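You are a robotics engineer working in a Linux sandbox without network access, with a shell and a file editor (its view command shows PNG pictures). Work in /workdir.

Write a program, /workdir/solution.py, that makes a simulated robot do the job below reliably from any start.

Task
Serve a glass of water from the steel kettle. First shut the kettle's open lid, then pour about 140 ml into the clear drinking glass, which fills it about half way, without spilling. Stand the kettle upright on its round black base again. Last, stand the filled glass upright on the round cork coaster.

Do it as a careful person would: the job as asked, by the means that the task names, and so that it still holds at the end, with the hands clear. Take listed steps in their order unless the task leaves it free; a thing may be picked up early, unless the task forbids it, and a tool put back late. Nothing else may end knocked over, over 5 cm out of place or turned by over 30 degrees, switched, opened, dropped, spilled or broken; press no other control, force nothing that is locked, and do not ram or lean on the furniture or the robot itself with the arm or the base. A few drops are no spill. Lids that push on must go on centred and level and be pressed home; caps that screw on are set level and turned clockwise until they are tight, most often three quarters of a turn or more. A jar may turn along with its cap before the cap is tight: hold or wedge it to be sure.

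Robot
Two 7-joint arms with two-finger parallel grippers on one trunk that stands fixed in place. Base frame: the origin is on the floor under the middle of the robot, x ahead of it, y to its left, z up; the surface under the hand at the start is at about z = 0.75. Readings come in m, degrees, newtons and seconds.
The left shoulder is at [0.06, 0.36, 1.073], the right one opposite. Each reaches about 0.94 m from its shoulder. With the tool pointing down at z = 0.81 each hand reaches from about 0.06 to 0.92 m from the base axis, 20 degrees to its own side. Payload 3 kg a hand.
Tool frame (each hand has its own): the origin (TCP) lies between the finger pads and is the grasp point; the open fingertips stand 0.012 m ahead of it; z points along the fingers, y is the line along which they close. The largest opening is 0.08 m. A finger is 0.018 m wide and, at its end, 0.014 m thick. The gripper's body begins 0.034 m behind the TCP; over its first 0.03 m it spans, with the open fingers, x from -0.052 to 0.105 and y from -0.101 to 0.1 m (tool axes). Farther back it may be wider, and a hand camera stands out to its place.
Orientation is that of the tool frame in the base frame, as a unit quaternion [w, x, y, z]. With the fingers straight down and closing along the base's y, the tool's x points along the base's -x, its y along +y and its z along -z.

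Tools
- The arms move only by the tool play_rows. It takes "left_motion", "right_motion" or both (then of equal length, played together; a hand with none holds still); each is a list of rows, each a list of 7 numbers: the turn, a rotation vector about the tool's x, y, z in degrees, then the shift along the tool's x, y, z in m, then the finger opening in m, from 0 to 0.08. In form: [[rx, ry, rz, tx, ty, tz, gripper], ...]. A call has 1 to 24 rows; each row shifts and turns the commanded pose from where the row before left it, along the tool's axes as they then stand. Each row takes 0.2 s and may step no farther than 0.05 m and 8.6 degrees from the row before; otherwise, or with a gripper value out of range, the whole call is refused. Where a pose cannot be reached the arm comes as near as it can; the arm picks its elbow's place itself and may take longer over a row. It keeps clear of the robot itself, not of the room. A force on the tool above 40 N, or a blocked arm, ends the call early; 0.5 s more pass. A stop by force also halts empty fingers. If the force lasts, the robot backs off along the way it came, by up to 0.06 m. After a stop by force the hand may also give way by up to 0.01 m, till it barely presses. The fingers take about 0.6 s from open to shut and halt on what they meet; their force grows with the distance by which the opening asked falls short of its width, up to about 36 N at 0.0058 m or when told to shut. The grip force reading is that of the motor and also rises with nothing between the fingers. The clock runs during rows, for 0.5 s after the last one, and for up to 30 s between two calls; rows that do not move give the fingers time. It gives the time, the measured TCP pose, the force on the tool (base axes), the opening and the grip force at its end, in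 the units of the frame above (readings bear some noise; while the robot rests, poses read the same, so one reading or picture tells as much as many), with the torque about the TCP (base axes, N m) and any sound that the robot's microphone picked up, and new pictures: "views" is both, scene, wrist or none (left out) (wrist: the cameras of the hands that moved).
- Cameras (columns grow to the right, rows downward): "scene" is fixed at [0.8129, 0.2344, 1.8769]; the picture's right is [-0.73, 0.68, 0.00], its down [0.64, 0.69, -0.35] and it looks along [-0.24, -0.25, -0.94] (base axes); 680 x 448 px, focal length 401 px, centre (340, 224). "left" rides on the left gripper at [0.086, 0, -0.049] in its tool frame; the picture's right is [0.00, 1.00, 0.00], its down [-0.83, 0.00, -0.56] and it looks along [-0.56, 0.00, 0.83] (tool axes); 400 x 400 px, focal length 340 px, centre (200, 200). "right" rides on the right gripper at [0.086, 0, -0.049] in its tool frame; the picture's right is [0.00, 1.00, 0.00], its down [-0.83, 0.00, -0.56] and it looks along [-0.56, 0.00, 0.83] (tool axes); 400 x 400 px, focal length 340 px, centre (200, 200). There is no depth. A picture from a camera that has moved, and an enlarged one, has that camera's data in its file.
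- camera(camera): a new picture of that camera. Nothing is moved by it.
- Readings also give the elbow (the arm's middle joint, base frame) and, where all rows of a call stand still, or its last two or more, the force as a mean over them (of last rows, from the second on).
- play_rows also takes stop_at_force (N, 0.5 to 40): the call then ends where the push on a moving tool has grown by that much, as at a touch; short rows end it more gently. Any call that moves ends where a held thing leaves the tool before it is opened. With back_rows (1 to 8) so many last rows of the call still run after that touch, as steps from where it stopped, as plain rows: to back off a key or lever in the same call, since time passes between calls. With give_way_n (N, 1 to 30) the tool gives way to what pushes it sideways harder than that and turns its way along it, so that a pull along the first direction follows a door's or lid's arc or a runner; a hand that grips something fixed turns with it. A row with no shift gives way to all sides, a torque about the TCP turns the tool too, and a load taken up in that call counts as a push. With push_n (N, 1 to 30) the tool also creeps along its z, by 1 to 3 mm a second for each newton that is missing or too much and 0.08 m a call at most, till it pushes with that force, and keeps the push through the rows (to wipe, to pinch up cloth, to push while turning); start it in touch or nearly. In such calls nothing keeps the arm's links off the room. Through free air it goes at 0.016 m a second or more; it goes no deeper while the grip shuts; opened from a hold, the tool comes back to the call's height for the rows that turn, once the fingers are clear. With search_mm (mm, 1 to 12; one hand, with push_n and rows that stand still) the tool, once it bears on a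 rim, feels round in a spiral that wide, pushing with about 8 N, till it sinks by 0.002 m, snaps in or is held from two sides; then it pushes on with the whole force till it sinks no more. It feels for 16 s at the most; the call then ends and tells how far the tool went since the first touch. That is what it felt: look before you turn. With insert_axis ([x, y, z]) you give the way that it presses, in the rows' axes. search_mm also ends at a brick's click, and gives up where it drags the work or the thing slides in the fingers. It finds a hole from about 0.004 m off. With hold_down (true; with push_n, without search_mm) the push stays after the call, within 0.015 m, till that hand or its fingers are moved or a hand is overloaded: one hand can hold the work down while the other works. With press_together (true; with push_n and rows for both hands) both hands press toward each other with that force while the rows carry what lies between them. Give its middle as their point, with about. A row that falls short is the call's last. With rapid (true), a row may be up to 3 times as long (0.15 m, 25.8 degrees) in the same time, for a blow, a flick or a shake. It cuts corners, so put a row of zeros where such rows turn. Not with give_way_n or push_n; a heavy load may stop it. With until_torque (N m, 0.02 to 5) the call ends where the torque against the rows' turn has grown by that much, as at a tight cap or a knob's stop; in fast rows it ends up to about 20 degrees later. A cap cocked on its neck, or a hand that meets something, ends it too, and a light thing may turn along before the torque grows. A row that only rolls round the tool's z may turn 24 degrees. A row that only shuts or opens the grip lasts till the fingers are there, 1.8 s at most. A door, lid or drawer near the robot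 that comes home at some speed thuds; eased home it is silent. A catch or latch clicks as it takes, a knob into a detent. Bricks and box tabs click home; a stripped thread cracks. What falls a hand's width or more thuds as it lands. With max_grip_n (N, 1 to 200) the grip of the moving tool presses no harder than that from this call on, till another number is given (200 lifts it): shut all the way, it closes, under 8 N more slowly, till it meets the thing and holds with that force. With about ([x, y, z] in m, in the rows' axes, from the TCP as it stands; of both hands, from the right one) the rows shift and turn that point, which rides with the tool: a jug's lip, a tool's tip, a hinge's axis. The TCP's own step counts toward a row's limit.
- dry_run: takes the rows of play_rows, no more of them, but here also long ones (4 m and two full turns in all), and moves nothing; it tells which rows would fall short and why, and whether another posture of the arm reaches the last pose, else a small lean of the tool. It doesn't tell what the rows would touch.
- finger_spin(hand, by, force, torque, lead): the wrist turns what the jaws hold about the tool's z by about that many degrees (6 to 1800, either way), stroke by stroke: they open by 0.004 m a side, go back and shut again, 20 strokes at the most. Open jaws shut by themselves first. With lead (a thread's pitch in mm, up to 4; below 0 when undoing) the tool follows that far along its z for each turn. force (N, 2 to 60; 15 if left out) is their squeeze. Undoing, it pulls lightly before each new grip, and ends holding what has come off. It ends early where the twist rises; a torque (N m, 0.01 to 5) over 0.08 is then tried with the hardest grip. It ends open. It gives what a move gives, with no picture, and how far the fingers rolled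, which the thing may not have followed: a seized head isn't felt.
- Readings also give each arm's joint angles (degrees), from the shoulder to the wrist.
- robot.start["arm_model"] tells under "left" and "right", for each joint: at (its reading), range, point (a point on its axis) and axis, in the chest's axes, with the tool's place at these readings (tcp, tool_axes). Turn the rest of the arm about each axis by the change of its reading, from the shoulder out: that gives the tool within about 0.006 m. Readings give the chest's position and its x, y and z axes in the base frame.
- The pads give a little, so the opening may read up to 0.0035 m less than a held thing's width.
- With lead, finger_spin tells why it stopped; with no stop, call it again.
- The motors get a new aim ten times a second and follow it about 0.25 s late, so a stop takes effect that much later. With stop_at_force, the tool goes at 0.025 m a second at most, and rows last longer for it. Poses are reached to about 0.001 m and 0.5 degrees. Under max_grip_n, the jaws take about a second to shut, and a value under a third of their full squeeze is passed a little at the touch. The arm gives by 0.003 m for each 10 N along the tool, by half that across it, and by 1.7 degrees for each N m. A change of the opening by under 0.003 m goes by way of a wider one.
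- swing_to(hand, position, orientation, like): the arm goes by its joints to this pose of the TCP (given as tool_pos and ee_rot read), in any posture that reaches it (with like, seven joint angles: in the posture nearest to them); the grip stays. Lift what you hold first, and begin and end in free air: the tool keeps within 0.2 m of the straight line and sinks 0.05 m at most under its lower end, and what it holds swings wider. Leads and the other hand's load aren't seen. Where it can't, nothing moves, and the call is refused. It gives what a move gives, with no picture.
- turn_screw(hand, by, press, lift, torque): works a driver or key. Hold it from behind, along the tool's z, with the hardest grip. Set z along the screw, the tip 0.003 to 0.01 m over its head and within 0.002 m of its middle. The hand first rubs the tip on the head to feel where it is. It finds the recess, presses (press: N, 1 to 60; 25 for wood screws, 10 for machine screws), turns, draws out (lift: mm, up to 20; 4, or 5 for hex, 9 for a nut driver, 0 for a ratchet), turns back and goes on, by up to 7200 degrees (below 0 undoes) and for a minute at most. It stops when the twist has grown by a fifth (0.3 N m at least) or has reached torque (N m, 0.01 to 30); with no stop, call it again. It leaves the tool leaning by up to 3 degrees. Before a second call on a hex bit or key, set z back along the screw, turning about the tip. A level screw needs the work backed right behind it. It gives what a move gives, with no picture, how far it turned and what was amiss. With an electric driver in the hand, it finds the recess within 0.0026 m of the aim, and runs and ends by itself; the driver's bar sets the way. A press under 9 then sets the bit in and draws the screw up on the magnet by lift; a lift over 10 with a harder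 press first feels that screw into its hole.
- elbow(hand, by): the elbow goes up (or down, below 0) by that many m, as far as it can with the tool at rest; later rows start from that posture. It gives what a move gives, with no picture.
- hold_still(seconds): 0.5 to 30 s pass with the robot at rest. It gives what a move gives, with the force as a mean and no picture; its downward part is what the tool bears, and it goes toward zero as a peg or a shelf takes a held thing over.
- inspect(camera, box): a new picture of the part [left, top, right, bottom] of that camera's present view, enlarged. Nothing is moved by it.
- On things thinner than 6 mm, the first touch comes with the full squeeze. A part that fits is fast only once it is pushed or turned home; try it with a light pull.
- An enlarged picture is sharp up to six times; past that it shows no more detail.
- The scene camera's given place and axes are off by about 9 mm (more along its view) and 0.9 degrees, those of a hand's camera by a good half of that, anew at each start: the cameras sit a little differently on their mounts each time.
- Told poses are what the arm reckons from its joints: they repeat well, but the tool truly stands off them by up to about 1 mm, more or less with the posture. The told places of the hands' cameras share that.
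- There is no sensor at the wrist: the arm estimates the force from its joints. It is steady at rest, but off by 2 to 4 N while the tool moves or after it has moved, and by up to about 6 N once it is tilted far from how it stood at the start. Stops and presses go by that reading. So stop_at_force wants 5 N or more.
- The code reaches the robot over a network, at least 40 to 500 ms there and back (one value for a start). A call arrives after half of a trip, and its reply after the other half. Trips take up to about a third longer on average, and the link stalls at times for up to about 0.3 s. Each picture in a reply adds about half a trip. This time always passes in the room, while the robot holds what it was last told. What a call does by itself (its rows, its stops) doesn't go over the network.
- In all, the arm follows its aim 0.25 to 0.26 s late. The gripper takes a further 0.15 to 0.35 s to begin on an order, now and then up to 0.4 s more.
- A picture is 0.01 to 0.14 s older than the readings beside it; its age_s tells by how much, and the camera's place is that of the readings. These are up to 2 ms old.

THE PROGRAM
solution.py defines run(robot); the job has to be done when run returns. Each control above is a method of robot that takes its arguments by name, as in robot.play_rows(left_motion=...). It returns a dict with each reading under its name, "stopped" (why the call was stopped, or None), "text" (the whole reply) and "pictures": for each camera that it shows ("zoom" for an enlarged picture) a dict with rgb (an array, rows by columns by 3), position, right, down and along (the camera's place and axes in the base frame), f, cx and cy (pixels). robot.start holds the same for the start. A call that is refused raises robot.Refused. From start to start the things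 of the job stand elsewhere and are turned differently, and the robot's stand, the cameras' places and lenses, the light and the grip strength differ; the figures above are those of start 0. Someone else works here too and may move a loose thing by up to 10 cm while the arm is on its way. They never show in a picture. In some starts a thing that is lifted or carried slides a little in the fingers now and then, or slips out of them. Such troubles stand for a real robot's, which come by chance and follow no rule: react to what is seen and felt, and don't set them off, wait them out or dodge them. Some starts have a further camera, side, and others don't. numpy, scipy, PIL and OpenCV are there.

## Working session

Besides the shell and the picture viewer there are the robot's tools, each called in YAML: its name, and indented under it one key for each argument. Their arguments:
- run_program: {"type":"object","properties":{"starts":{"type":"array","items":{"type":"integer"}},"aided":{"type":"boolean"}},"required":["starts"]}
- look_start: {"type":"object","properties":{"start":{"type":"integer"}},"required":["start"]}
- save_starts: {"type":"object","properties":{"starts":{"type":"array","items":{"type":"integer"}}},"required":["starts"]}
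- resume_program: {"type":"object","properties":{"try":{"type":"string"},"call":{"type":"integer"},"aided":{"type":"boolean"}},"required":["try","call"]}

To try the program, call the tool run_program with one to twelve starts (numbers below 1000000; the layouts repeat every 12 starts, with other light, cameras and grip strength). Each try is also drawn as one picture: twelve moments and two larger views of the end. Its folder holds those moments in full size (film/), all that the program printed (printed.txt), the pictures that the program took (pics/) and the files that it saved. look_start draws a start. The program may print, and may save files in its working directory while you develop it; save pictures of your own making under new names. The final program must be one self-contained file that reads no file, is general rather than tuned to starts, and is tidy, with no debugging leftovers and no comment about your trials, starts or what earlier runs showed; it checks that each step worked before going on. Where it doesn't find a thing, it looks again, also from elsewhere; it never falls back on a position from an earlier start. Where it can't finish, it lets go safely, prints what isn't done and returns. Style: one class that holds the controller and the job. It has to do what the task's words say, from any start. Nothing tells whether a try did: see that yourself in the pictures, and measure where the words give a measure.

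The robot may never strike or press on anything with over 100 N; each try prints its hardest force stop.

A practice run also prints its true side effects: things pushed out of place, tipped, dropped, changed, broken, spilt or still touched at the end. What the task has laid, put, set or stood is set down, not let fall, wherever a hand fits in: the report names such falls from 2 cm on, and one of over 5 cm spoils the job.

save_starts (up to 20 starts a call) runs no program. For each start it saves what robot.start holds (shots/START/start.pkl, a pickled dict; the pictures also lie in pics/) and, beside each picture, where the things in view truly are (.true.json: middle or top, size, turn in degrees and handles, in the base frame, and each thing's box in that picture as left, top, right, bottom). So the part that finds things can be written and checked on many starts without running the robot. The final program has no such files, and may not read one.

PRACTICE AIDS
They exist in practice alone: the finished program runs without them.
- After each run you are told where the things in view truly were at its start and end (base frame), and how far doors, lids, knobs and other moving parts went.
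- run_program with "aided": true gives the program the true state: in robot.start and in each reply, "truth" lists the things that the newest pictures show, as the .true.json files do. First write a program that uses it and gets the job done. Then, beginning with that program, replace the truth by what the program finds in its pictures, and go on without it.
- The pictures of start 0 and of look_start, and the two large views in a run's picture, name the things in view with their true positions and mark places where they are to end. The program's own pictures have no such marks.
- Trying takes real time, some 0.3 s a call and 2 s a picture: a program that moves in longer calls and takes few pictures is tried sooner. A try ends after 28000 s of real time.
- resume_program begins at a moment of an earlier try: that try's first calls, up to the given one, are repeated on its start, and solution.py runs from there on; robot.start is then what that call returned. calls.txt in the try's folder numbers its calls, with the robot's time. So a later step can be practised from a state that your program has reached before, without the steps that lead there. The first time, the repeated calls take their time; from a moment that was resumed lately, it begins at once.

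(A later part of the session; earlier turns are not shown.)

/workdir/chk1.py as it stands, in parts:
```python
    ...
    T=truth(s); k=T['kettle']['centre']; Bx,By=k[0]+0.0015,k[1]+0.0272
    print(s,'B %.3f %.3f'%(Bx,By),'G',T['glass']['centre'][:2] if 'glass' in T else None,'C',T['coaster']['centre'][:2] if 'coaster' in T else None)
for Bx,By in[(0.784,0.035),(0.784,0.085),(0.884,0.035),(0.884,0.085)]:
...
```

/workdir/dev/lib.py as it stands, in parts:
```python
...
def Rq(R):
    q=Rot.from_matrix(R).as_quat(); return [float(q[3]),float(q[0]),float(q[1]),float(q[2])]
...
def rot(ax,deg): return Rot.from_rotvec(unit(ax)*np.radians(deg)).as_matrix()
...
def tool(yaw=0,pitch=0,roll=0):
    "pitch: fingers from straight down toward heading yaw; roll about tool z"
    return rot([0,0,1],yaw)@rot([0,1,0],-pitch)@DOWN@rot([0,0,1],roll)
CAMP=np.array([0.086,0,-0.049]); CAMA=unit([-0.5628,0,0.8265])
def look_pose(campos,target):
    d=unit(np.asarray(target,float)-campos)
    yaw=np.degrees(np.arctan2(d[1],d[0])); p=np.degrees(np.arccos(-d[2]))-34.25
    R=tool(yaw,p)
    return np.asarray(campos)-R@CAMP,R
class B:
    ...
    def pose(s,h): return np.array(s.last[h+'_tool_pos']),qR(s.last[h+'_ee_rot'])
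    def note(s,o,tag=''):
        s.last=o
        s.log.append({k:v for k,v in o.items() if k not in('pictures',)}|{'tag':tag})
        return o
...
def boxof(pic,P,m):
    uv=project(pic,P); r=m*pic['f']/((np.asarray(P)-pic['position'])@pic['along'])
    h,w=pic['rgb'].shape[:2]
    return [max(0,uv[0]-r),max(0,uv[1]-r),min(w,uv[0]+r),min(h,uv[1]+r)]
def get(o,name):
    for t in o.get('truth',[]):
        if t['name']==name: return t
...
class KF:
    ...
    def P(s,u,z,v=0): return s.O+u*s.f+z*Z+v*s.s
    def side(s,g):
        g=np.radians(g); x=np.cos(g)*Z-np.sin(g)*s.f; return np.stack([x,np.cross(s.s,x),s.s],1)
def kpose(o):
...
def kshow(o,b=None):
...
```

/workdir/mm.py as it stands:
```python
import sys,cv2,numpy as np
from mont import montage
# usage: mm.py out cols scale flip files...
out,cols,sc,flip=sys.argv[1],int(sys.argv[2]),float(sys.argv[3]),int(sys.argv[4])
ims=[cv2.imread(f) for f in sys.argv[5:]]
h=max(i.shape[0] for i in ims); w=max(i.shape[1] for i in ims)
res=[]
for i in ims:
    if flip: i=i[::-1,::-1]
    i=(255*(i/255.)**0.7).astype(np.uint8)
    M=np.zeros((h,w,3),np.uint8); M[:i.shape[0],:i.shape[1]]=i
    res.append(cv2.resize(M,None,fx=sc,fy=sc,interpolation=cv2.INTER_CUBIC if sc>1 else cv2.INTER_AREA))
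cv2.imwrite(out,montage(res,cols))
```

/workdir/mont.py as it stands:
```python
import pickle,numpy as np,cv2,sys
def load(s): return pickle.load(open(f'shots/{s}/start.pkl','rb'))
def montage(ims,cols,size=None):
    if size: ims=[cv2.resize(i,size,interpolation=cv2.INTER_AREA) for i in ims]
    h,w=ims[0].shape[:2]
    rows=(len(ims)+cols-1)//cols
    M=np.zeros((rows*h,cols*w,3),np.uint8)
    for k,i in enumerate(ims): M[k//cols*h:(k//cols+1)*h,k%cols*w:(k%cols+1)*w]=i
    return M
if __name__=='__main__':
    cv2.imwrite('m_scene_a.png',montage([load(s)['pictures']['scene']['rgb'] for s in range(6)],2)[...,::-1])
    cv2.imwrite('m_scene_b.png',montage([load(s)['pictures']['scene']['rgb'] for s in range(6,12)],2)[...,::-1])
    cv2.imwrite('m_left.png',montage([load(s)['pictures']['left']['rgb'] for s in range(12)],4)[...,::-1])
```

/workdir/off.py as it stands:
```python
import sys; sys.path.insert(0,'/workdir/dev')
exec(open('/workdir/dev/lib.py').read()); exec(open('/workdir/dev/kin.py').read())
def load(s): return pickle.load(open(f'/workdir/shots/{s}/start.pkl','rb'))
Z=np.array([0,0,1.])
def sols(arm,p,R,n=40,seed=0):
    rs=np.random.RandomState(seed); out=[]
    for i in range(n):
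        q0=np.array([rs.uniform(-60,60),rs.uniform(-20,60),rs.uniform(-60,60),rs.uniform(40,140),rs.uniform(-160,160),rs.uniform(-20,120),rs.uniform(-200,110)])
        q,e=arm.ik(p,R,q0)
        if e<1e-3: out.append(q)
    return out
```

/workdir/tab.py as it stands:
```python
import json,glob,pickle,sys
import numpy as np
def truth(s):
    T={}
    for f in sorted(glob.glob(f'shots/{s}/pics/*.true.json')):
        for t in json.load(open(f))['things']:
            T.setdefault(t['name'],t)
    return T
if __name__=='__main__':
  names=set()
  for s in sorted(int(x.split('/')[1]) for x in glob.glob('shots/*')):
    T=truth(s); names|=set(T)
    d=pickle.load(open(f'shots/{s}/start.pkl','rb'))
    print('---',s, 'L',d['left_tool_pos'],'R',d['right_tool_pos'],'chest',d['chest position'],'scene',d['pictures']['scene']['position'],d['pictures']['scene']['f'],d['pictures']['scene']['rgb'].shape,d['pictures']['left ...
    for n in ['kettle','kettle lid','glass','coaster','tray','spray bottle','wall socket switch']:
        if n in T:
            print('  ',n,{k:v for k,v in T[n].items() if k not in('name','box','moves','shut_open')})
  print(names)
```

```bash
cd /workdir; ls runs/009_start9 runs/010_start9 runs/008_start9 | head -80; python mm.py v.png 4 1 1 runs/009_start9/my_p69.png runs/009_start9/my_p72.png runs/009_start9/my_p75.png runs/009_start9/my_p78.png runs/008_start9/my_pre.png runs/008_start9/my_upr.png runs/010_start9/my_pre.png runs/010_start9/my_lift.png
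```

```text
runs/008_start9:
calls.txt
film
film.png
grr.pkl
my_grr.png
my_pre.png
my_upr.png
pics
pre.pkl
printed.txt
solution.py
upr.pkl

runs/009_start9:
calls.txt
film
film.png
my_p45.png
my_p52.png
my_p58.png
my_p62.png
my_p66.png
my_p69.png
my_p72.png
my_p75.png
my_p78.png
p45.pkl
p52.pkl
p58.pkl
p62.pkl
p66.pkl
p69.pkl
p72.pkl
p75.pkl
p78.pkl
pics
printed.txt
solution.py

runs/010_start9:
calls.txt
film
film.png
grip.pkl
lift.pkl
my_grip.png
my_lift.png
my_pre.png
pics
pre.pkl
printed.txt
solution.py
```

View /workdir/v.png

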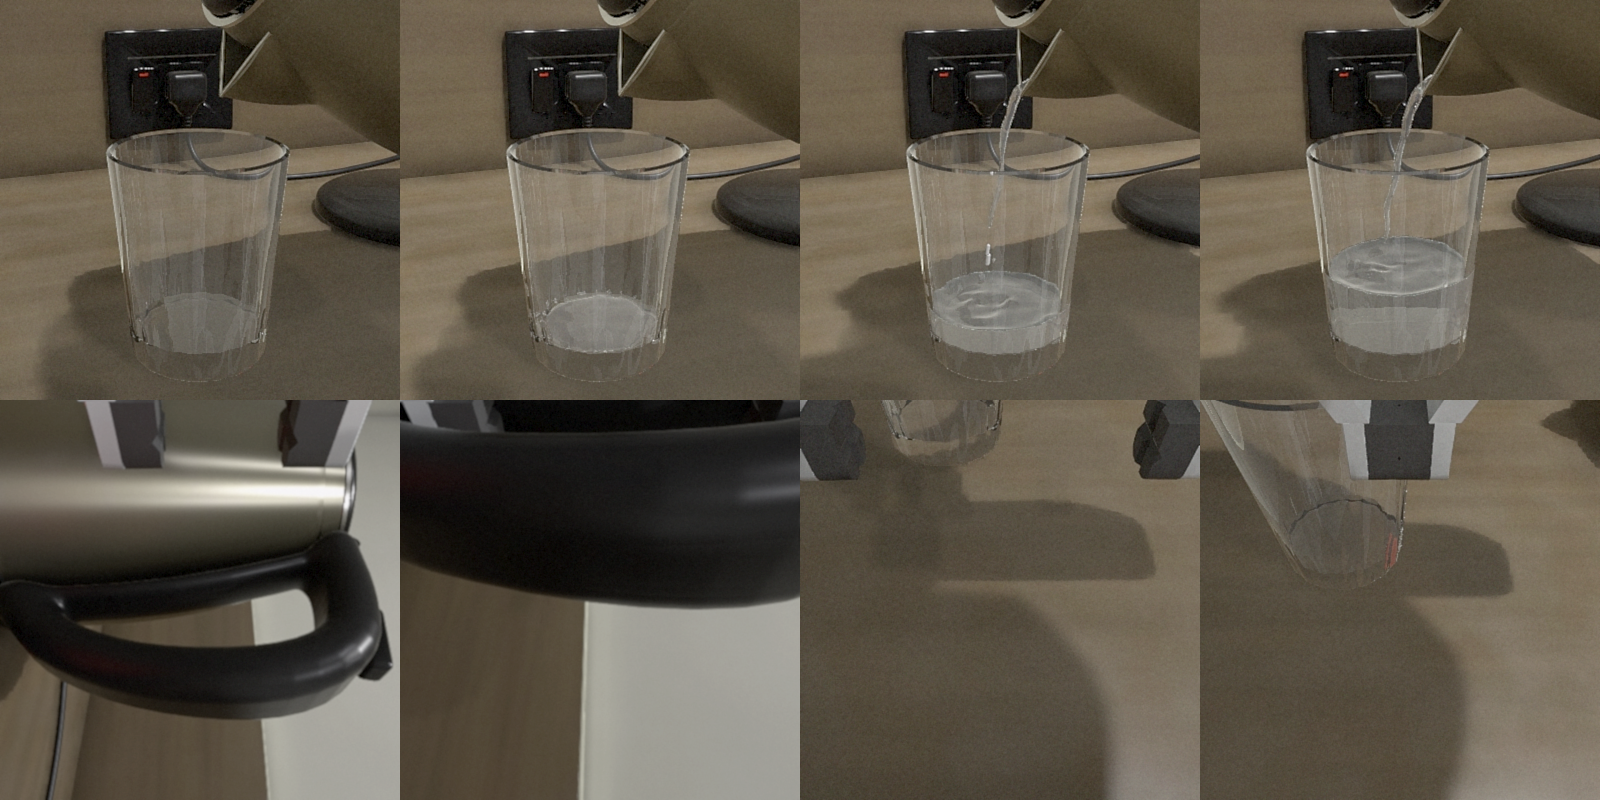

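```bash
cd /workdir; python -c "
from tab import truth
T=truth(0)
for n in ['coaster','glass','kettle','kettle lid']: print(T[n])
print(list(T))"; sed -i "s/T\['coaster'\]\['centre'\]/T['coaster']['top']/" chk1.py; python chk1.py
```

```text
{'name': 'coaster', 'top': [0.35, -0.117, 0.756], 'size': [0.08, 0.08], 'yaw': 128.0}
{'name': 'glass', 'centre': [0.755, 0.38, 0.8], 'size': [0.08, 0.078, 0.1], 'yaw': 98.0, 'tilt': 0, 'foot_top_z': [0.75, 0.85], 'box': [234, 144, 288, 213]}
{'name': 'kettle', 'centre': [0.832, 0.058, 0.858], 'size': [0.211, 0.156, 0.185], 'yaw': -93.0, 'tilt': 0, 'foot_top_z': [0.765, 0.95], 'handles': [[0.827, -0.036, 0.877]], 'box': [0, 167, 132, 301]}
{'name': 'kettle lid', 'centre': [0.832, 0.051, 0.996], 'handles': [[0.831, 0.044, 0.998]], 'moves': 'turns', 'axis': [1.0, -0.05, 0.0], 'pivot': [0.831, 0.036, 0.949], 'now': 79.9, 'shut_open': [0.0, 80.0], 'box': [0, 269, 32, 297]}
['kettle lid', 'kettle', 'glass', 'coaster', 'wall socket switch', 'kettle switch', 'spray bottle', 'coiled cord', 'red cloth', 'tray']
0 B 0.833 0.085 G [0.755, 0.38] C [0.35, -0.117]
1 B 0.883 0.035 G [0.576, -0.026] C [0.399, 0.196]
2 B 0.833 0.085 G [0.577, 0.441] C [0.519, 0.217]
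3 B 0.783 0.035 G [0.503, 0.398] C [0.367, 0.161]
4 B 0.833 0.035 G [0.46, 0.268] C [0.362, 0.011]
5 B 0.883 0.035 G [0.496, 0.009] C [0.462, -0.205]
6 B 0.883 0.035 G [0.432, 0.281] C [0.39, -0.136]
7 B 0.833 0.035 G [0.464, 0.186] C [0.432, -0.272]
8 B 0.833 0.035 G [0.755, 0.3] C [0.464, -0.107]
9 B 0.833 0.035 G [0.712, 0.269] C [0.348, 0.093]
10 B 0.833 0.035 G [0.499, 0.256] C [0.515, 0.104]
11 B 0.833 0.035 G [0.639, 0.432] C [0.39, 0.104]
B 0.784 0.035
  lid -20 40 [ 29.  38.  -0.  84. -17.  19.  23.] 0.0000
  lid -10 45 [ 38.  38. -11.  85. -29.  17.  46.] 0.0000
  lid -20 55 [ 43.  39. -20.  91. -22.  -3.  36.] 0.0001
  grasp [  16.   48.   15.   99. -148.   66.   63.] 0.0000
  pour 90 0 [  22.   24.   25.  128. -134.   75.   62.] 0.0000
  pour 90 45 [  26.   20.   21.  127. -131.   71.   15.] 0.0001
  pour 90 85 [  33.   24.   21.  114. -124.   71.  -35.] 0.0000
  pour 100 0 [  19.   24.   22.  126. -149.   67.   67.] 0.0000
  pour 100 45 [  25.   20.   17.  125. -145.   62.   21.] 0.0000
  pour 100 85 [  33.   22.   16.  115. -135.   61.  -28.] 0.0002
  watch [0.4652 0.3064 0.9062] [  27.   -8.  -16.  158.   95.   15. -122.] 0.0000 wrist [[0.1, 0.36, 1.4], [0.36, 0.3, 1.1], [0.42, 0.34, 0.99]]
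B 0.784 0.085
  lid -20 40 [ 25.  33.   1.  92. -15.  16.  18.] 0.0000
  lid -10 45 [ 35.  34. -12.  93. -28.  12.  43.] 0.0001
  lid -20 55 [ 38.  35. -17.  98. -17.  -8.  28.] 0.0000
  grasp [  19.   52.   17.   93. -145.   67.   59.] 0.0001
  pour 90 0 [  25.   29.   26.  121. -132.   77.   58.] 0.0000
  pour 90 45 [  29.   25.   22.  120. -128.   73.   11.] 0.0001
  pour 90 85 [  37.   30.   21.  106. -122.   72.  -39.] 0.0000
  pour 100 0 [  22.   29.   23.  119. -145.   67.   62.] 0.0000
  pour 100 45 [  28.   25.   18.  118. -141.   63.   16.] 0.0000
  pour 100 85 [  37.   28.   16.  107. -132.   61.  -33.] 0.0000
  watch [0.4652 0.3564 0.9062] [  22.   -9.  -21.  159.   85.   19. -122.] 0.0000 wrist [[0.1, 0.38, 1.4], [0.35, 0.35, 1.1], [0.42, 0.39, 0.99]]
B 0.884 0.035
  lid -20 40 [ 26.  65.   3.  36. -11.  40.  12.] 0.0001
  lid -10 45 [ 29.  62.  -5.  43. -17.  33.  30.] 0.0001
  lid -20 55 [ 28.  58.  -4.  57. -14.  11.  20.] 0.0001
  grasp [  15.   63.   15.   71. -150.   53.   56.] 0.0000
  pour 90 0 [  20.   29.   22.  119. -138.   70.   60.] 0.0000
  pour 90 45 [  25.   25.   17.  118. -135.   67.   14.] 0.0001
  pour 90 85 [  33.   30.   16.  105. -127.   65.  -36.] 0.0000
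  pour 100 0 [  18.   30.   19.  116. -152.   61.   66.] 0.0000
  pour 100 45 [  25.   26.   13.  114. -149.   57.   20.] 0.0000
  pour 100 85 [  34.   28.   10.  105. -138.   55.  -28.] 0.0000
  watch [0.5252 0.3064 0.9062] [  12.    1.   -3.  149.   90.   18. -118.] 0.0000 wrist [[0.15, 0.35, 1.39], [0.41, 0.31, 1.1], [0.48, 0.34, 0.99]]
B 0.884 0.085
  lid -20 40 [21. 54.  4. 56. -9. 30.  9.] 0.0002
  lid -10 45 [ 27.  53.  -5.  60. -16.  24.  28.] 0.0000
  lid -20 55 [ 24.  52.  -3.  68. -11.   5.  14.] 0.0000
  grasp [  18.   68.   17.   62. -146.   52.   51.] 0.0001
  pour 90 0 [  23.   33.   23.  112. -135.   72.   56.] 0.0000
  pour 90 45 [  28.   30.   18.  111. -132.   68.    9.] 0.0001
  pour 90 85 [  36.   35.   17.   96. -124.   66.  -41.] 0.0000
  pour 100 0 [  21.   34.   21.  109. -148.   62.   61.] 0.0000
  pour 100 45 [  28.   31.   14.  108. -144.   57.   16.] 0.0000
  pour 100 85 [  37.   34.   11.   97. -134.   55.  -33.] 0.0000
  watch [0.5252 0.3564 0.9062] [   8.    0.   -7.  149.   83.   22. -118.] 0.0000 wrist [[0.14, 0.36, 1.39], [0.41, 0.36, 1.1], [0.48, 0.39, 0.99]]
```

```bash
cd /workdir
cat > dev/a1.py <<'E'
class Log:
    def __init__(s): s.D=[]
    def add(s,tag,o,cam,**kw):
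        pic=dict(o['pictures'][cam]); pic['rgb']=cv2.imencode('.png',pic['rgb'])[1]
        s.D.append(dict(tag=tag,cam=cam,pic=pic,truth=o.get('truth'),read={k:v for k,v in o.items() if k not in('pictures','truth','text','arm_model')},**kw))
    def save(s): pickle.dump(s.D,open('data.pkl','wb'))
class J(B):
    def go(s,h,*way,g=None,step=0.045,ang=8,**kw):
        p0,R0=s.pose(h)
        if g is not None: s.grip[h]=g
        rows=s.rows(p0,R0,way,s.grip[h],step,ang); s.heard=''
        for i in range(0,len(rows),24):
            o=s.note(s.r.play_rows(**{h+'_motion':rows[i:i+24]},**kw))
            s.heard+=' '.join(l for l in o['text'].split('\n') if 'heard' in l)
            if o['stopped']: print('STOPPED',s.stage,o['stopped']); break
        p,R=way[-1]; p1,R1=s.pose(h); a=np.degrees(Rot.from_matrix(R.T@R1).magnitude())
        if np.linalg.norm(p1-p)>0.004 or a>2: print('  SHORT',s.stage,h,np.asarray(p),((p1-p)*1000).round(),'%.1f'%a,o[h+'_joint angles'])
        if s.heard: print('  ',s.stage,s.heard)
        return o
    def setgrip(s,h,g,**kw):
        s.grip[h]=g
        o=s.note(s.r.play_rows(**{h+'_motion':[[0,0,0,0,0,0,g]]*3},**kw)); return o[h+'_grip_width']
    def see(s,cam,tag,at=None,m=None):
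        o=s.r.camera(camera=cam); s.L.add(tag,o,cam)
        if at is not None:
            o2=s.r.inspect(camera=cam,box=[int(v) for v in boxof(o['pictures'][cam],at,m)]); s.L.add(tag+'_z',o2,'zoom')
        for t in o.get('truth',[]): s.T[t['name']]=t
        return o
    def G(s): return np.array([*s.T['glass']['centre'][:2],0.75])
    def C(s): return np.array([*s.T['coaster']['top'][:2],0.75])
    def yaw(s,G): return 90 if G[1]>s.K.O[1]+0.33 else 0
    def pick(s,tag):
        for k in range(4):
            G=s.G(); y=s.yaw(G); R=tool(y); h=-R[:,0]
            s.go('left',(G-0.06*h+0.3*Z,R),g=0.08); s.see('left',tag+'_high')
            s.go('left',(G-0.045*h+0.2*Z,R)); s.see('left',tag+'_hover')
            if np.linalg.norm(s.G()-G)>0.004: print('glass moved',s.stage,s.G()-G); continue
            s.go('left',(G-0.045*h+0.125*Z,R)); s.see('left',tag+'_mid')
            if np.linalg.norm(s.G()-G)>0.004: print('glass moved (mid)',s.stage,s.G()-G); continue
            s.go('left',(G-0.045*h+0.071*Z,R),step=0.015); s.see('left',tag+'_low')
            if np.linalg.norm(s.G()-G)>0.004:
                print('glass moved (low)',s.stage,s.G()-G); s.go('left',(G-0.045*h+0.2*Z,R)); continue
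            s.go('left',(G+0.071*Z,R),step=0.008)
            w=s.setgrip('left',0,max_grip_n=20)
            s.go('left',(G+0.084*Z,R),step=0.005); s.see('left',tag+'_lift')
            print(tag,'w',w,s.last['left_grip_width'],s.T['glass']['centre'],s.last['left_joint angles']); return
    def carry(s,P,tag):
        p,R=s.pose('left'); z=0.834
        corner=[p[0],P[1],z] if p[0]<P[0] else [P[0],p[1],z]
        if p[1]>P[1]+0.1 and P[1]>0.1: corner=[(p[0]+P[0])/2,(p[1]+P[1])/2,z]
        for q,Rq_ in[(np.array(corner),R),(np.array([P[0],P[1],z]),tool(0))]:
            o=s.go('left',(q,Rq_),step=0.02,ang=5); s.see('left',tag)
            print(tag,o['left_grip_width'],s.T['glass']['centre']-s.pose('left')[0],s.T['glass']['tilt'])
    def put(s,dz,tag):
        p,R=s.pose('left'); h=-R[:,0]; p[2]=0.82+dz
        s.go('left',(p,R),step=0.004); s.setgrip('left',0.08)
        s.go('left',(p-0.045*h,R),step=0.008); s.go('left',(p-0.045*h+0.13*Z,R)); s.see('left',tag)
        print(tag,s.T['glass']['centre']-p)
def run(robot):
    b=J(robot); b.L=Log(); b.T={t['name']:t for t in robot.start['truth']}
    try: job(b,robot)
    finally: b.L.save(); pickle.dump(b.log,open('log.pkl','wb'))
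def job(b,robot):
    b.stage='survey'
    for c in robot.start['pictures']: b.L.add('start',robot.start,c)
    for w in [0.04,0.0]:
        robot.play_rows(left_motion=[[0,0,0,0,0,0,w]]*3,right_motion=[[0,0,0,0,0,0,w]]*3)
        for c in('left','right'): b.see(c,'fing%g'%w)
    b.go('right',([0.36,-0.15,1.2],tool(0)),g=0.08); b.go('left',([0.34,0.25,1.2],tool(0)),g=0.08)
    for c in robot.start['pictures']: b.see(c,'survey')
    b.go('right',([0.40,-0.50,1.15],tool(-30)))
    k=b.T['kettle']; K=b.K=KF(k['centre'][0]+0.0015,k['centre'][1]+0.0272); P=K.P
    b.stage='lid'
    v1=look_pose(P(0.08,0.45,-0.27),P(-0.02,0.14)); v2=look_pose(P(-0.02,0.42,-0.17),P(-0.02,0.14))
    b.go('left',v1); b.see('left','k1'); b.go('left',v2); b.see('left','k2')
    R=tool(-15,45)
    b.go('left',(P(-0.085,0.35),R),g=0); b.go('left',(P(-0.075,0.28),R)); b.see('left','k3')
    way=[(P(-0.049+0.083*np.cos(a),0.199+0.083*np.sin(a)),R) for a in np.radians([90,75,60,45,35,25])]
    b.go('left',*way,stop_at_force=12); b.go('left',(P(0,0.33),R))
    b.go('left',v2,g=0.08); b.see('left','k4'); print('lid',b.T['kettle lid']['now'])
    b.stage='glass'
    S=np.array([np.clip(K.O[0]-0.2,0.61,0.66),K.O[1]+0.16,0.75])
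    b.go('left',v1); b.see('left','k5')
    b.pick('g1'); b.carry(S,'c1'); b.put(0,'put1')
    b.stage='watch'; G=b.G()
    a=np.radians(-45); cam=G+[-0.28*np.cos(a),-0.28*np.sin(a),0.15]; RW=tool(-45,35); W=cam-RW@CAMP
    b.go('left',(W+0.06*Z,RW),(W,RW)); b.see('left','w0',G+0.06*Z,0.09); print('watch q',b.last['left_joint angles'])
    b.stage='kettle'
    R=K.side(90); T=P(-0.092,0.128,-0.011); Rh=rot(K.f,35)@R
    if Rh[2,2]>0: Rh=rot(K.f,-35)@R
    b.setgrip('right',0.08)
    b.note(robot.swing_to(hand='right',position=list(T-0.17*K.s+0.26*Z),orientation=Rq(Rh),like=[15,30,13,110,-150,65,60])); b.see('right','r1'); print('r1 q',b.last['right_joint angles'])
    b.go('right',(T-0.16*K.s+0.03*K.f+0.12*Z,R),(T-0.16*K.s+0.02*K.f,R)); b.see('right','r2')
    b.go('right',(T-0.07*K.s,R),g=0.03); b.see('right','r3')
    k=b.T['kettle']; print('kettle moved',np.array(k['centre'][:2])+[0.0015,0.0272]-K.O[:2])
    b.go('right',(T,R),step=0.02,stop_at_force=8)
    w=b.setgrip('right',0.08); b.see('right','r4'); b.see('left','w1')
    b.go('right',(T+0.03*Z,R),step=0.008); b.see('right','r5'); o=b.see('left','w2'); print('kettle w',w,b.last['right_grip_width'],b.last['right_force']); kshow(o,b)
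    b.stage='pour'
    Rrel=rot(Z,K.yaw).T@R; hd=95; f=rot(Z,hd)[:,0]
    def at(th,L):
        Rk=rot(Z,hd)@rot([0,1,0],th); return L+Rk@np.array([-0.164,0.011,-0.051]),Rk@Rrel
    b.go('right',(T+0.12*Z,R),step=0.02)
    b.see('left','w3',G+0.06*Z,0.09); print('glass now',b.G()-G); G=b.G(); L=G+0.1*Z-0.015*f
    path=[(0,L-0.05*f+0.19*Z),(20,L-0.02*f+0.13*Z),(35,L+0.09*Z),(45,L+0.07*Z),(52,L+0.05*Z),(58,L+0.04*Z)]
    b.go('right',*[at(*x) for x in path],step=0.025,ang=4)
    for th in [60,64,67,69,71,73,75,77,78.5,80]:
        b.go('right',at(th,L+0.03*Z),step=0.02,ang=2); b.note(robot.hold_still(seconds=2))
        o=b.see('left','p%g'%th,G+0.06*Z,0.09)
        if th in(60,80): kshow(o,b); b.see('right','rp%g'%th)
    b.go('right',at(62,L+0.035*Z),ang=6); b.see('left','p_end',G+0.06*Z,0.09)
    b.stage='back'
    b.go('right',*[at(*x) for x in path[::-1]],(T+0.12*Z,R),(T+0.03*Z,R),step=0.025,ang=5); o=b.see('left','w4'); b.see('right','r6'); kshow(o,b)
    b.go('right',(T,R),step=0.005); F=b.last['right_force']
    b.setgrip('right',0.03); b.go('right',(T-0.07*K.s,R),step=0.02); b.go('right',(T-0.16*K.s+0.02*K.f,R),g=0.08); b.see('right','r7'); o=b.see('left','w5'); kshow(o); print(F)
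    b.go('right',(T-0.17*K.s+0.26*Z,Rh))
    b.note(robot.swing_to(hand='right',position=[0.40,-0.50,1.15],orientation=Rq(tool(-30)),like=[30,0,0,110,0,70,0]))
    b.stage='serve'
    b.go('left',(W+0.15*Z,RW))
    C=b.C(); b.go('left',([max(C[0]-0.05,0.33),C[1],1.08],tool(0,-10))); b.see('left','co1')
    b.pick('g2'); C=b.C(); b.carry(C,'c2')
    if np.linalg.norm(b.C()-C)>0.004: print('coaster moved',b.C()-C); b.go('left',(b.C()+0.084*Z,tool(0)),step=0.02); b.see('left','c2')
    b.put(0.006,'put2'); print('end',b.G()-b.C(),b.last['t'])
E
cat dev/lib.py dev/kin.py dev/a1.py > solution.py; python -c "import solution"
```

```text
(no output)
```

run_program:
  starts: [11]
  aided: true

```text
start 11: the program crashed; ended at 138 s after 126 calls; force stops 0; side effects: kettle tipped; spilled 15 ml or g; kettle is still touched; something was spilt; picture: runs/012_start11/film.png
truly, at the start (base frame, m): kettle lid middle [0.832, 0.001, 0.996], turned to 79.9 degrees (shut 0.0, open 80.0); kettle middle [0.832, 0.008, 0.858], turned -93.0 degrees; glass middle [0.639, 0.432, 0.8], turned -120.0 degrees; coaster top [0.39, 0.104, 0.756], turned 172.0 degrees; wall socket switch middle [0.419, 0.541, 1.076], turned to 0.0 degrees (shut 0.0, open 14.0); spray trigger middle [0.686, -0.23, 0.917], turned to -0.0 degrees (shut 0.0, open 20.0); hair dryer lead middle [0.773, 0.542, 1.217]; hair dryer middle [0.81, 0.474, 1.168], turned -89.0 degrees; coiled cord middle [0.773, 0.491, 1.014]; kettle switch middle [0.828, -0.066, 0.947], turned to 0.0 degrees (shut 0.0, open 14.0)
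truly, at the end (base frame, m): kettle lid middle [0.437, -0.605, 1.115], turned to 0.0 degrees (shut 0.0, open 80.0); kettle middle [0.461, -0.519, 1.119], turned 147.0 degrees; glass middle [0.633, 0.196, 0.8], turned 150.0 degrees; coaster top [0.39, 0.104, 0.756], turned 172.0 degrees; kettle switch middle [0.351, -0.554, 1.135], turned to -0.0 degrees (shut 0.0, open 14.0); wall socket switch middle [0.419, 0.541, 1.076], turned to 0.0 degrees (shut 0.0, open 14.0); coiled cord middle [0.773, 0.491, 1.014]; hair dryer middle [0.81, 0.474, 1.168], turned -89.0 degrees; hair dryer lead middle [0.773, 0.542, 1.217]; coaster middle [0.39, 0.104, 0.753], turned 172.0 degrees; left desk drawer middle [0.47, 0.228, 0.628], slid to 0.0 (shut 0.0, open 0.35)
truly, parts that move: kettle lid turns from 0 (shut) to 80 (open) degrees: 79.9 at the start, -0 to 79.9 on the way, 0 at the end; wall socket switch turns from 0 (shut) to 14 (open) degrees: 0 at the start, 0 to 0 on the way, 0 at the end; spray trigger turns from 0 (shut) to 20 (open) degrees: -0 at the start, -0 to -0 on the way, -0 at the end; kettle switch turns from 0 (shut) to 14 (open) degrees: 0 at the start, 0 to 0 on the way, -0 at the end; kettle socket switch turns from 0 (shut) to 14 (open) degrees: 14 at the start, 14 to 14 on the way, 14 at the end; left desk drawer slides from 0 (shut) to 350 (open) mm: 0 at the start, 0 to 0 on the way, 0 at the end
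  SHORT lid left [0.7459 0.0198 1.1166] [-8.  7.  3.] 2.1 [22.6, 56.0, 12.1, 24.7, -9.2, 101.2, 23.4]
   lid heard: click
  SHORT lid left [0.7459 0.0198 1.1166] [ 8.  2. -4.] 5.3 [23.3, 53.6, 8.4, 30.6, -7.3, 94.0, 23.1]
lid -0.0
g1 w 0.0753 0.0753 [0.639, 0.432, 0.813] [-2.2, 27.0, -4.8, 120.0, 4.2, 33.1, 79.8]
c1 0.0753 [ 0.0001 -0.0006 -0.0202] 0
c1 0.0753 [-0.0008 -0.0001 -0.0207] 0
put1 [-0.0008  0.0009 -0.02  ]
watch q [6.5, -2.8, -1.2, 152.4, 84.1, 21.4, -117.9]
r1 q [-40.8, 13.9, 76.0, 116.1, -84.4, 38.8, 3.9]
kettle moved [0. 0.]
kettle w 0.0679 0.0679 [0.7, 2.8, -9.7]
   kettle O [0.8392 0.0373 0.7838] yaw,pitch,roll [86.1 -1.3 -0. ] lip [0.8437 0.105  0.9644]  tcp in kettle [-0.0927  0.0139  0.1267] gamma -91.2 z_t [ 0.0137 -0.9999 -0.001 ]
glass now [0. 0. 0.]
   kettle O [ 0.6548 -0.0021  0.8535] yaw,pitch,roll [92.7 58.4 -2.2] lip [0.6392 0.1875 0.8858]  tcp in kettle [-0.0917  0.0131  0.1246] gamma -91.7 z_t [ 0.0238 -0.9997 -0.0001]
   kettle O [ 0.6539 -0.      0.9186] yaw,pitch,roll [88.3 78.3 -6.2] lip [0.6401 0.1893 0.8843]  tcp in kettle [-0.0912  0.0131  0.1247] gamma -91.8 z_t [ 0.0214 -0.9998  0.0013]
   kettle O [0.8369 0.0328 0.783 ] yaw,pitch,roll [86.   0.2  0.2] lip [0.8426 0.1052 0.9618]  tcp in kettle [-0.0921  0.0133  0.1258] gamma -91.1 z_t [ 0.0141 -0.9999  0.0075]
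   kettle O [0.6777 0.0655 0.7541] yaw,pitch,roll [86.4 -1.   0.1] lip [0.6823 0.1341 0.9343] 
[0.7, 3.4, -7.7]
  SHORT back right [ 0.6479 -0.0472  1.138 ] [-0. -4. -1.] 0.3 [-8.4, 4.4, 38.6, 117.2, -75.2, 29.6, 1.0]
Traceback (most recent call last):
  File "solution.py", line 204, in run
    try: job(b,robot)
         ~~~^^^^^^^^^
  File "solution.py", line 263, in job
    C=b.C(); b.go('left',([max(C[0]-0.05,0.33),C[1],1.08],tool(0,-10))); b.see('left','co1')
  File "solution.py", line 173, in C
    def C(s): return np.array([*s.T['coaster']['top'][:2],0.75])
                                ~~~~~~~~~~~~~~^^^^^^^
KeyError: 'top'
```

```bash
cd /workdir; cat > dat.py <<'E'
import pickle,cv2,sys,numpy as np,glob
def load(run):
    D=pickle.load(open(glob.glob(f'/workdir/runs/{run}*/data.pkl')[0],'rb'))
    for d in D: d['pic']['rgb']=cv2.imdecode(d['pic']['rgb'],1)
    return D
def sheet(ims,cols,out='/workdir/v.png',size=400,gamma=0.7):
    rows=(len(ims)+cols-1)//cols; M=np.zeros((rows*size,cols*size,3),np.uint8)
    for k,(i,t) in enumerate(ims):
        s=size/max(i.shape[:2]); i=cv2.resize(i,None,fx=s,fy=s,interpolation=cv2.INTER_AREA if s<1 else cv2.INTER_CUBIC)
        i=np.ascontiguousarray((255*(i/255.)**gamma).astype(np.uint8)[...,::-1]); cv2.putText(i,t,(3,14),0,0.5,(0,255,255),1)
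        M[k//cols*size:k//cols*size+i.shape[0],k%cols*size:k%cols*size+i.shape[1]]=i
    cv2.imwrite(out,M)
def upright(p):
    return p['rgb'][::-1,::-1] if p['down'][2]>0 else p['rgb']
if __name__=='__main__':
    D=load(sys.argv[1]); tags=sys.argv[4:]
    sheet([(upright(d['pic']),d['tag']+' '+d['cam']) for d in D if not tags or d['tag'] in tags],int(sys.argv[2]),size=int(sys.argv[3]))
E
python - <<'E'
import pickle
L=pickle.load(open('/workdir/runs/012_start11/log.pkl','rb'))
for o in L[-9:]: print(o['t'],o['right_tool_pos'],o['right_grip_width'],o['right_grip_force'],o['right_force'],o['stopped'])
print(L[-7]['text'])
E
python dat.py 012 5 320 k1 k2 k3 k4 g1_high g1_hover g1_mid g1_low g1_lift put1 w0 w1 w2 r1 r2 r3 r4 p80_z r7 w5
```

```text
124.7 [0.8175, -0.0587, 0.9765] 0.0694 0.0 [1.4, 2.5, -7.6] None
125.9 [0.8178, -0.0578, 0.9092] 0.0694 0.1 [0.4, 3.0, -8.1] None
128.0 [0.8176, -0.0559, 0.8771] 0.0698 0.1 [0.7, 3.4, -7.7] None
129.6 [0.8179, -0.056, 0.8781] 0.0316 7.1 [0.4, 2.5, -6.3] None
130.9 [0.7479, -0.0523, 0.8778] 0.0304 2.7 [1.8, 4.6, -5.0] None
132.6 [0.6595, -0.028, 0.8783] 0.0675 0.0 [0.5, 2.5, -9.0] None
134.6 [0.6478, -0.0517, 1.137] 0.0698 0.1 [1.5, 1.5, -8.9] None
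136.9 [0.4001, -0.5006, 1.1467] 0.071 0.0 [0.2, -1.1, -8.4] None
138.3 [0.4003, -0.5003, 1.1472] 0.071 0.1 [0.8, 0.1, -8.0] None
t: 128.0
left_tool_pos: [0.5053, 0.3247, 0.9098]
left_ee_rot: [0.275, 0.365, 0.882, -0.114]
left_force: [0.2, 0.4, 0.0]
left_ft_torque: [-0.08, 0.11, 0.04]
left_grip_width: 0.08
left_grip_force: 0.1
left_joint angles: [6.5, -2.9, -1.1, 152.5, 83.8, 21.3, -117.6]
left_elbow: [0.126, 0.354, 1.393]
right_tool_pos: [0.8176, -0.0559, 0.8771]
right_ee_rot: [0.485, -0.486, 0.515, -0.512]
right_force: [0.7, 3.4, -7.7]
right_ft_torque: [-0.68, 0.17, -0.49]
right_grip_width: 0.0698
right_grip_force: 0.1
right_joint angles: [7.8, 56.4, 24.1, 87.6, -153.5, 63.0, 55.7]
right_elbow: [0.357, -0.285, 1.1849]
right joints allow a turn about the tool's z of: [70.0, -290.0]
chest position: [0.0002, 0.0, 1.0729]
chest axes: [[1.0, 0.0, -0.0002], [0.0, 1.0, 0.0], [0.0002, 0.0, 1.0]]
```

View /workdir/v.png

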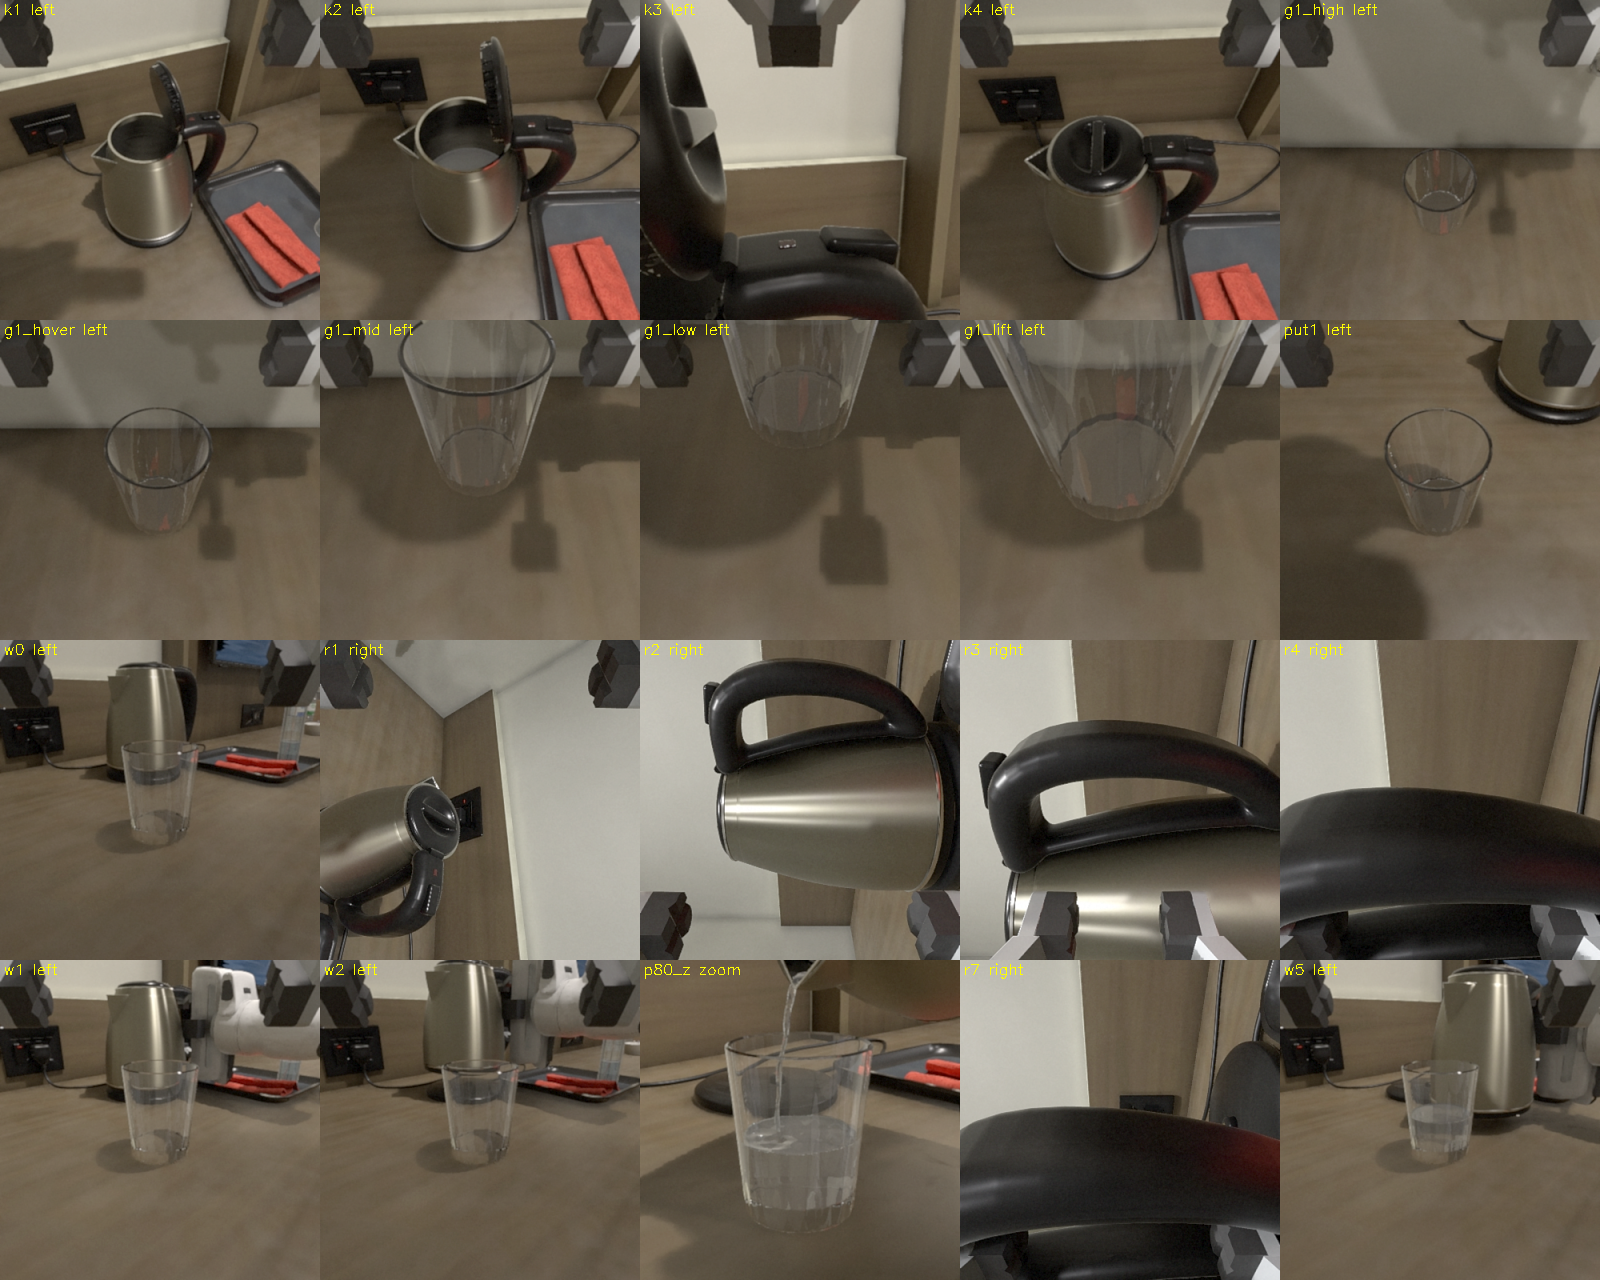

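```bash
cd /workdir
python - <<'E'
s=open('dev/a1.py').read()
s=s.replace("s.T['coaster']['top'][:2]","s.T['coaster'].get('top',s.T['coaster'].get('centre'))[:2]")
s=s.replace("v2=look_pose(P(-0.02,0.42,-0.17),P(-0.02,0.14))","v2=look_pose(P(-0.06,0.40,-0.26),P(-0.02,0.13))").replace("v1=look_pose(P(0.08,0.45,-0.27),P(-0.02,0.14))","v1=look_pose(P(0.15,0.42,-0.24),P(-0.02,0.13))")
s=s.replace("T=P(-0.092,0.128,-0.011)","T=P(-0.092,0.128,-0.013)")
s=s.replace("    b.go('right',(T,R),step=0.005); F=b.last['right_force']\n    b.setgrip('right',0.03); b.go('right',(T-0.07*K.s,R),step=0.02);",
"""    for dz in [0.006,0.003,0.001,-0.001,-0.003,-0.005,-0.007]:
        o=b.go('right',(T+dz*Z,R),step=0.005,views='wrist'); r=kpose(o)
        print('  set',dz,o['right_force'],o['right_ft_torque'],(np.array(o['right_tool_pos'])-T).round(4),get(o,'kettle') and get(o,'kettle')['centre'],get(o,'kettle') and get(o,'kettle')['tilt'])
        if o['right_force'][2]>F0[2]-1.5: break
    b.setgrip('right',0.03); F=b.last['right_force'],b.last['right_ft_torque']; b.go('right',(T,R)); b.go('right',(T-0.07*K.s,R),step=0.02);""")
s=s.replace("    w=b.setgrip('right',0.08); b.see('right','r4')","    F0=b.last['right_force']; print('free',F0,b.last['right_ft_torque'])\n    w=b.setgrip('right',0.08); print('open',b.last['right_force'],b.last['right_ft_torque']); b.see('right','r4')")
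s=s.replace("b.go('right',*[at(*x) for x in path[::-1]],(T+0.12*Z,R),(T+0.03*Z,R),step=0.025,ang=5);","b.go('right',*[at(*x) for x in path[::-1]],(T+0.12*Z-0.06*K.s,R),step=0.025,ang=5); b.see('right','rb'); b.see('left','wb'); b.go('right',(T+0.03*Z,R),step=0.025);")
s=s.replace("L=G+0.1*Z-0.015*f","L=G+0.1*Z-0.018*f")
open('dev/a1.py','w').write(s)
E
cat dev/lib.py dev/kin.py dev/a1.py > solution.py; python -c "import solution"
```

```text
(no output)
```

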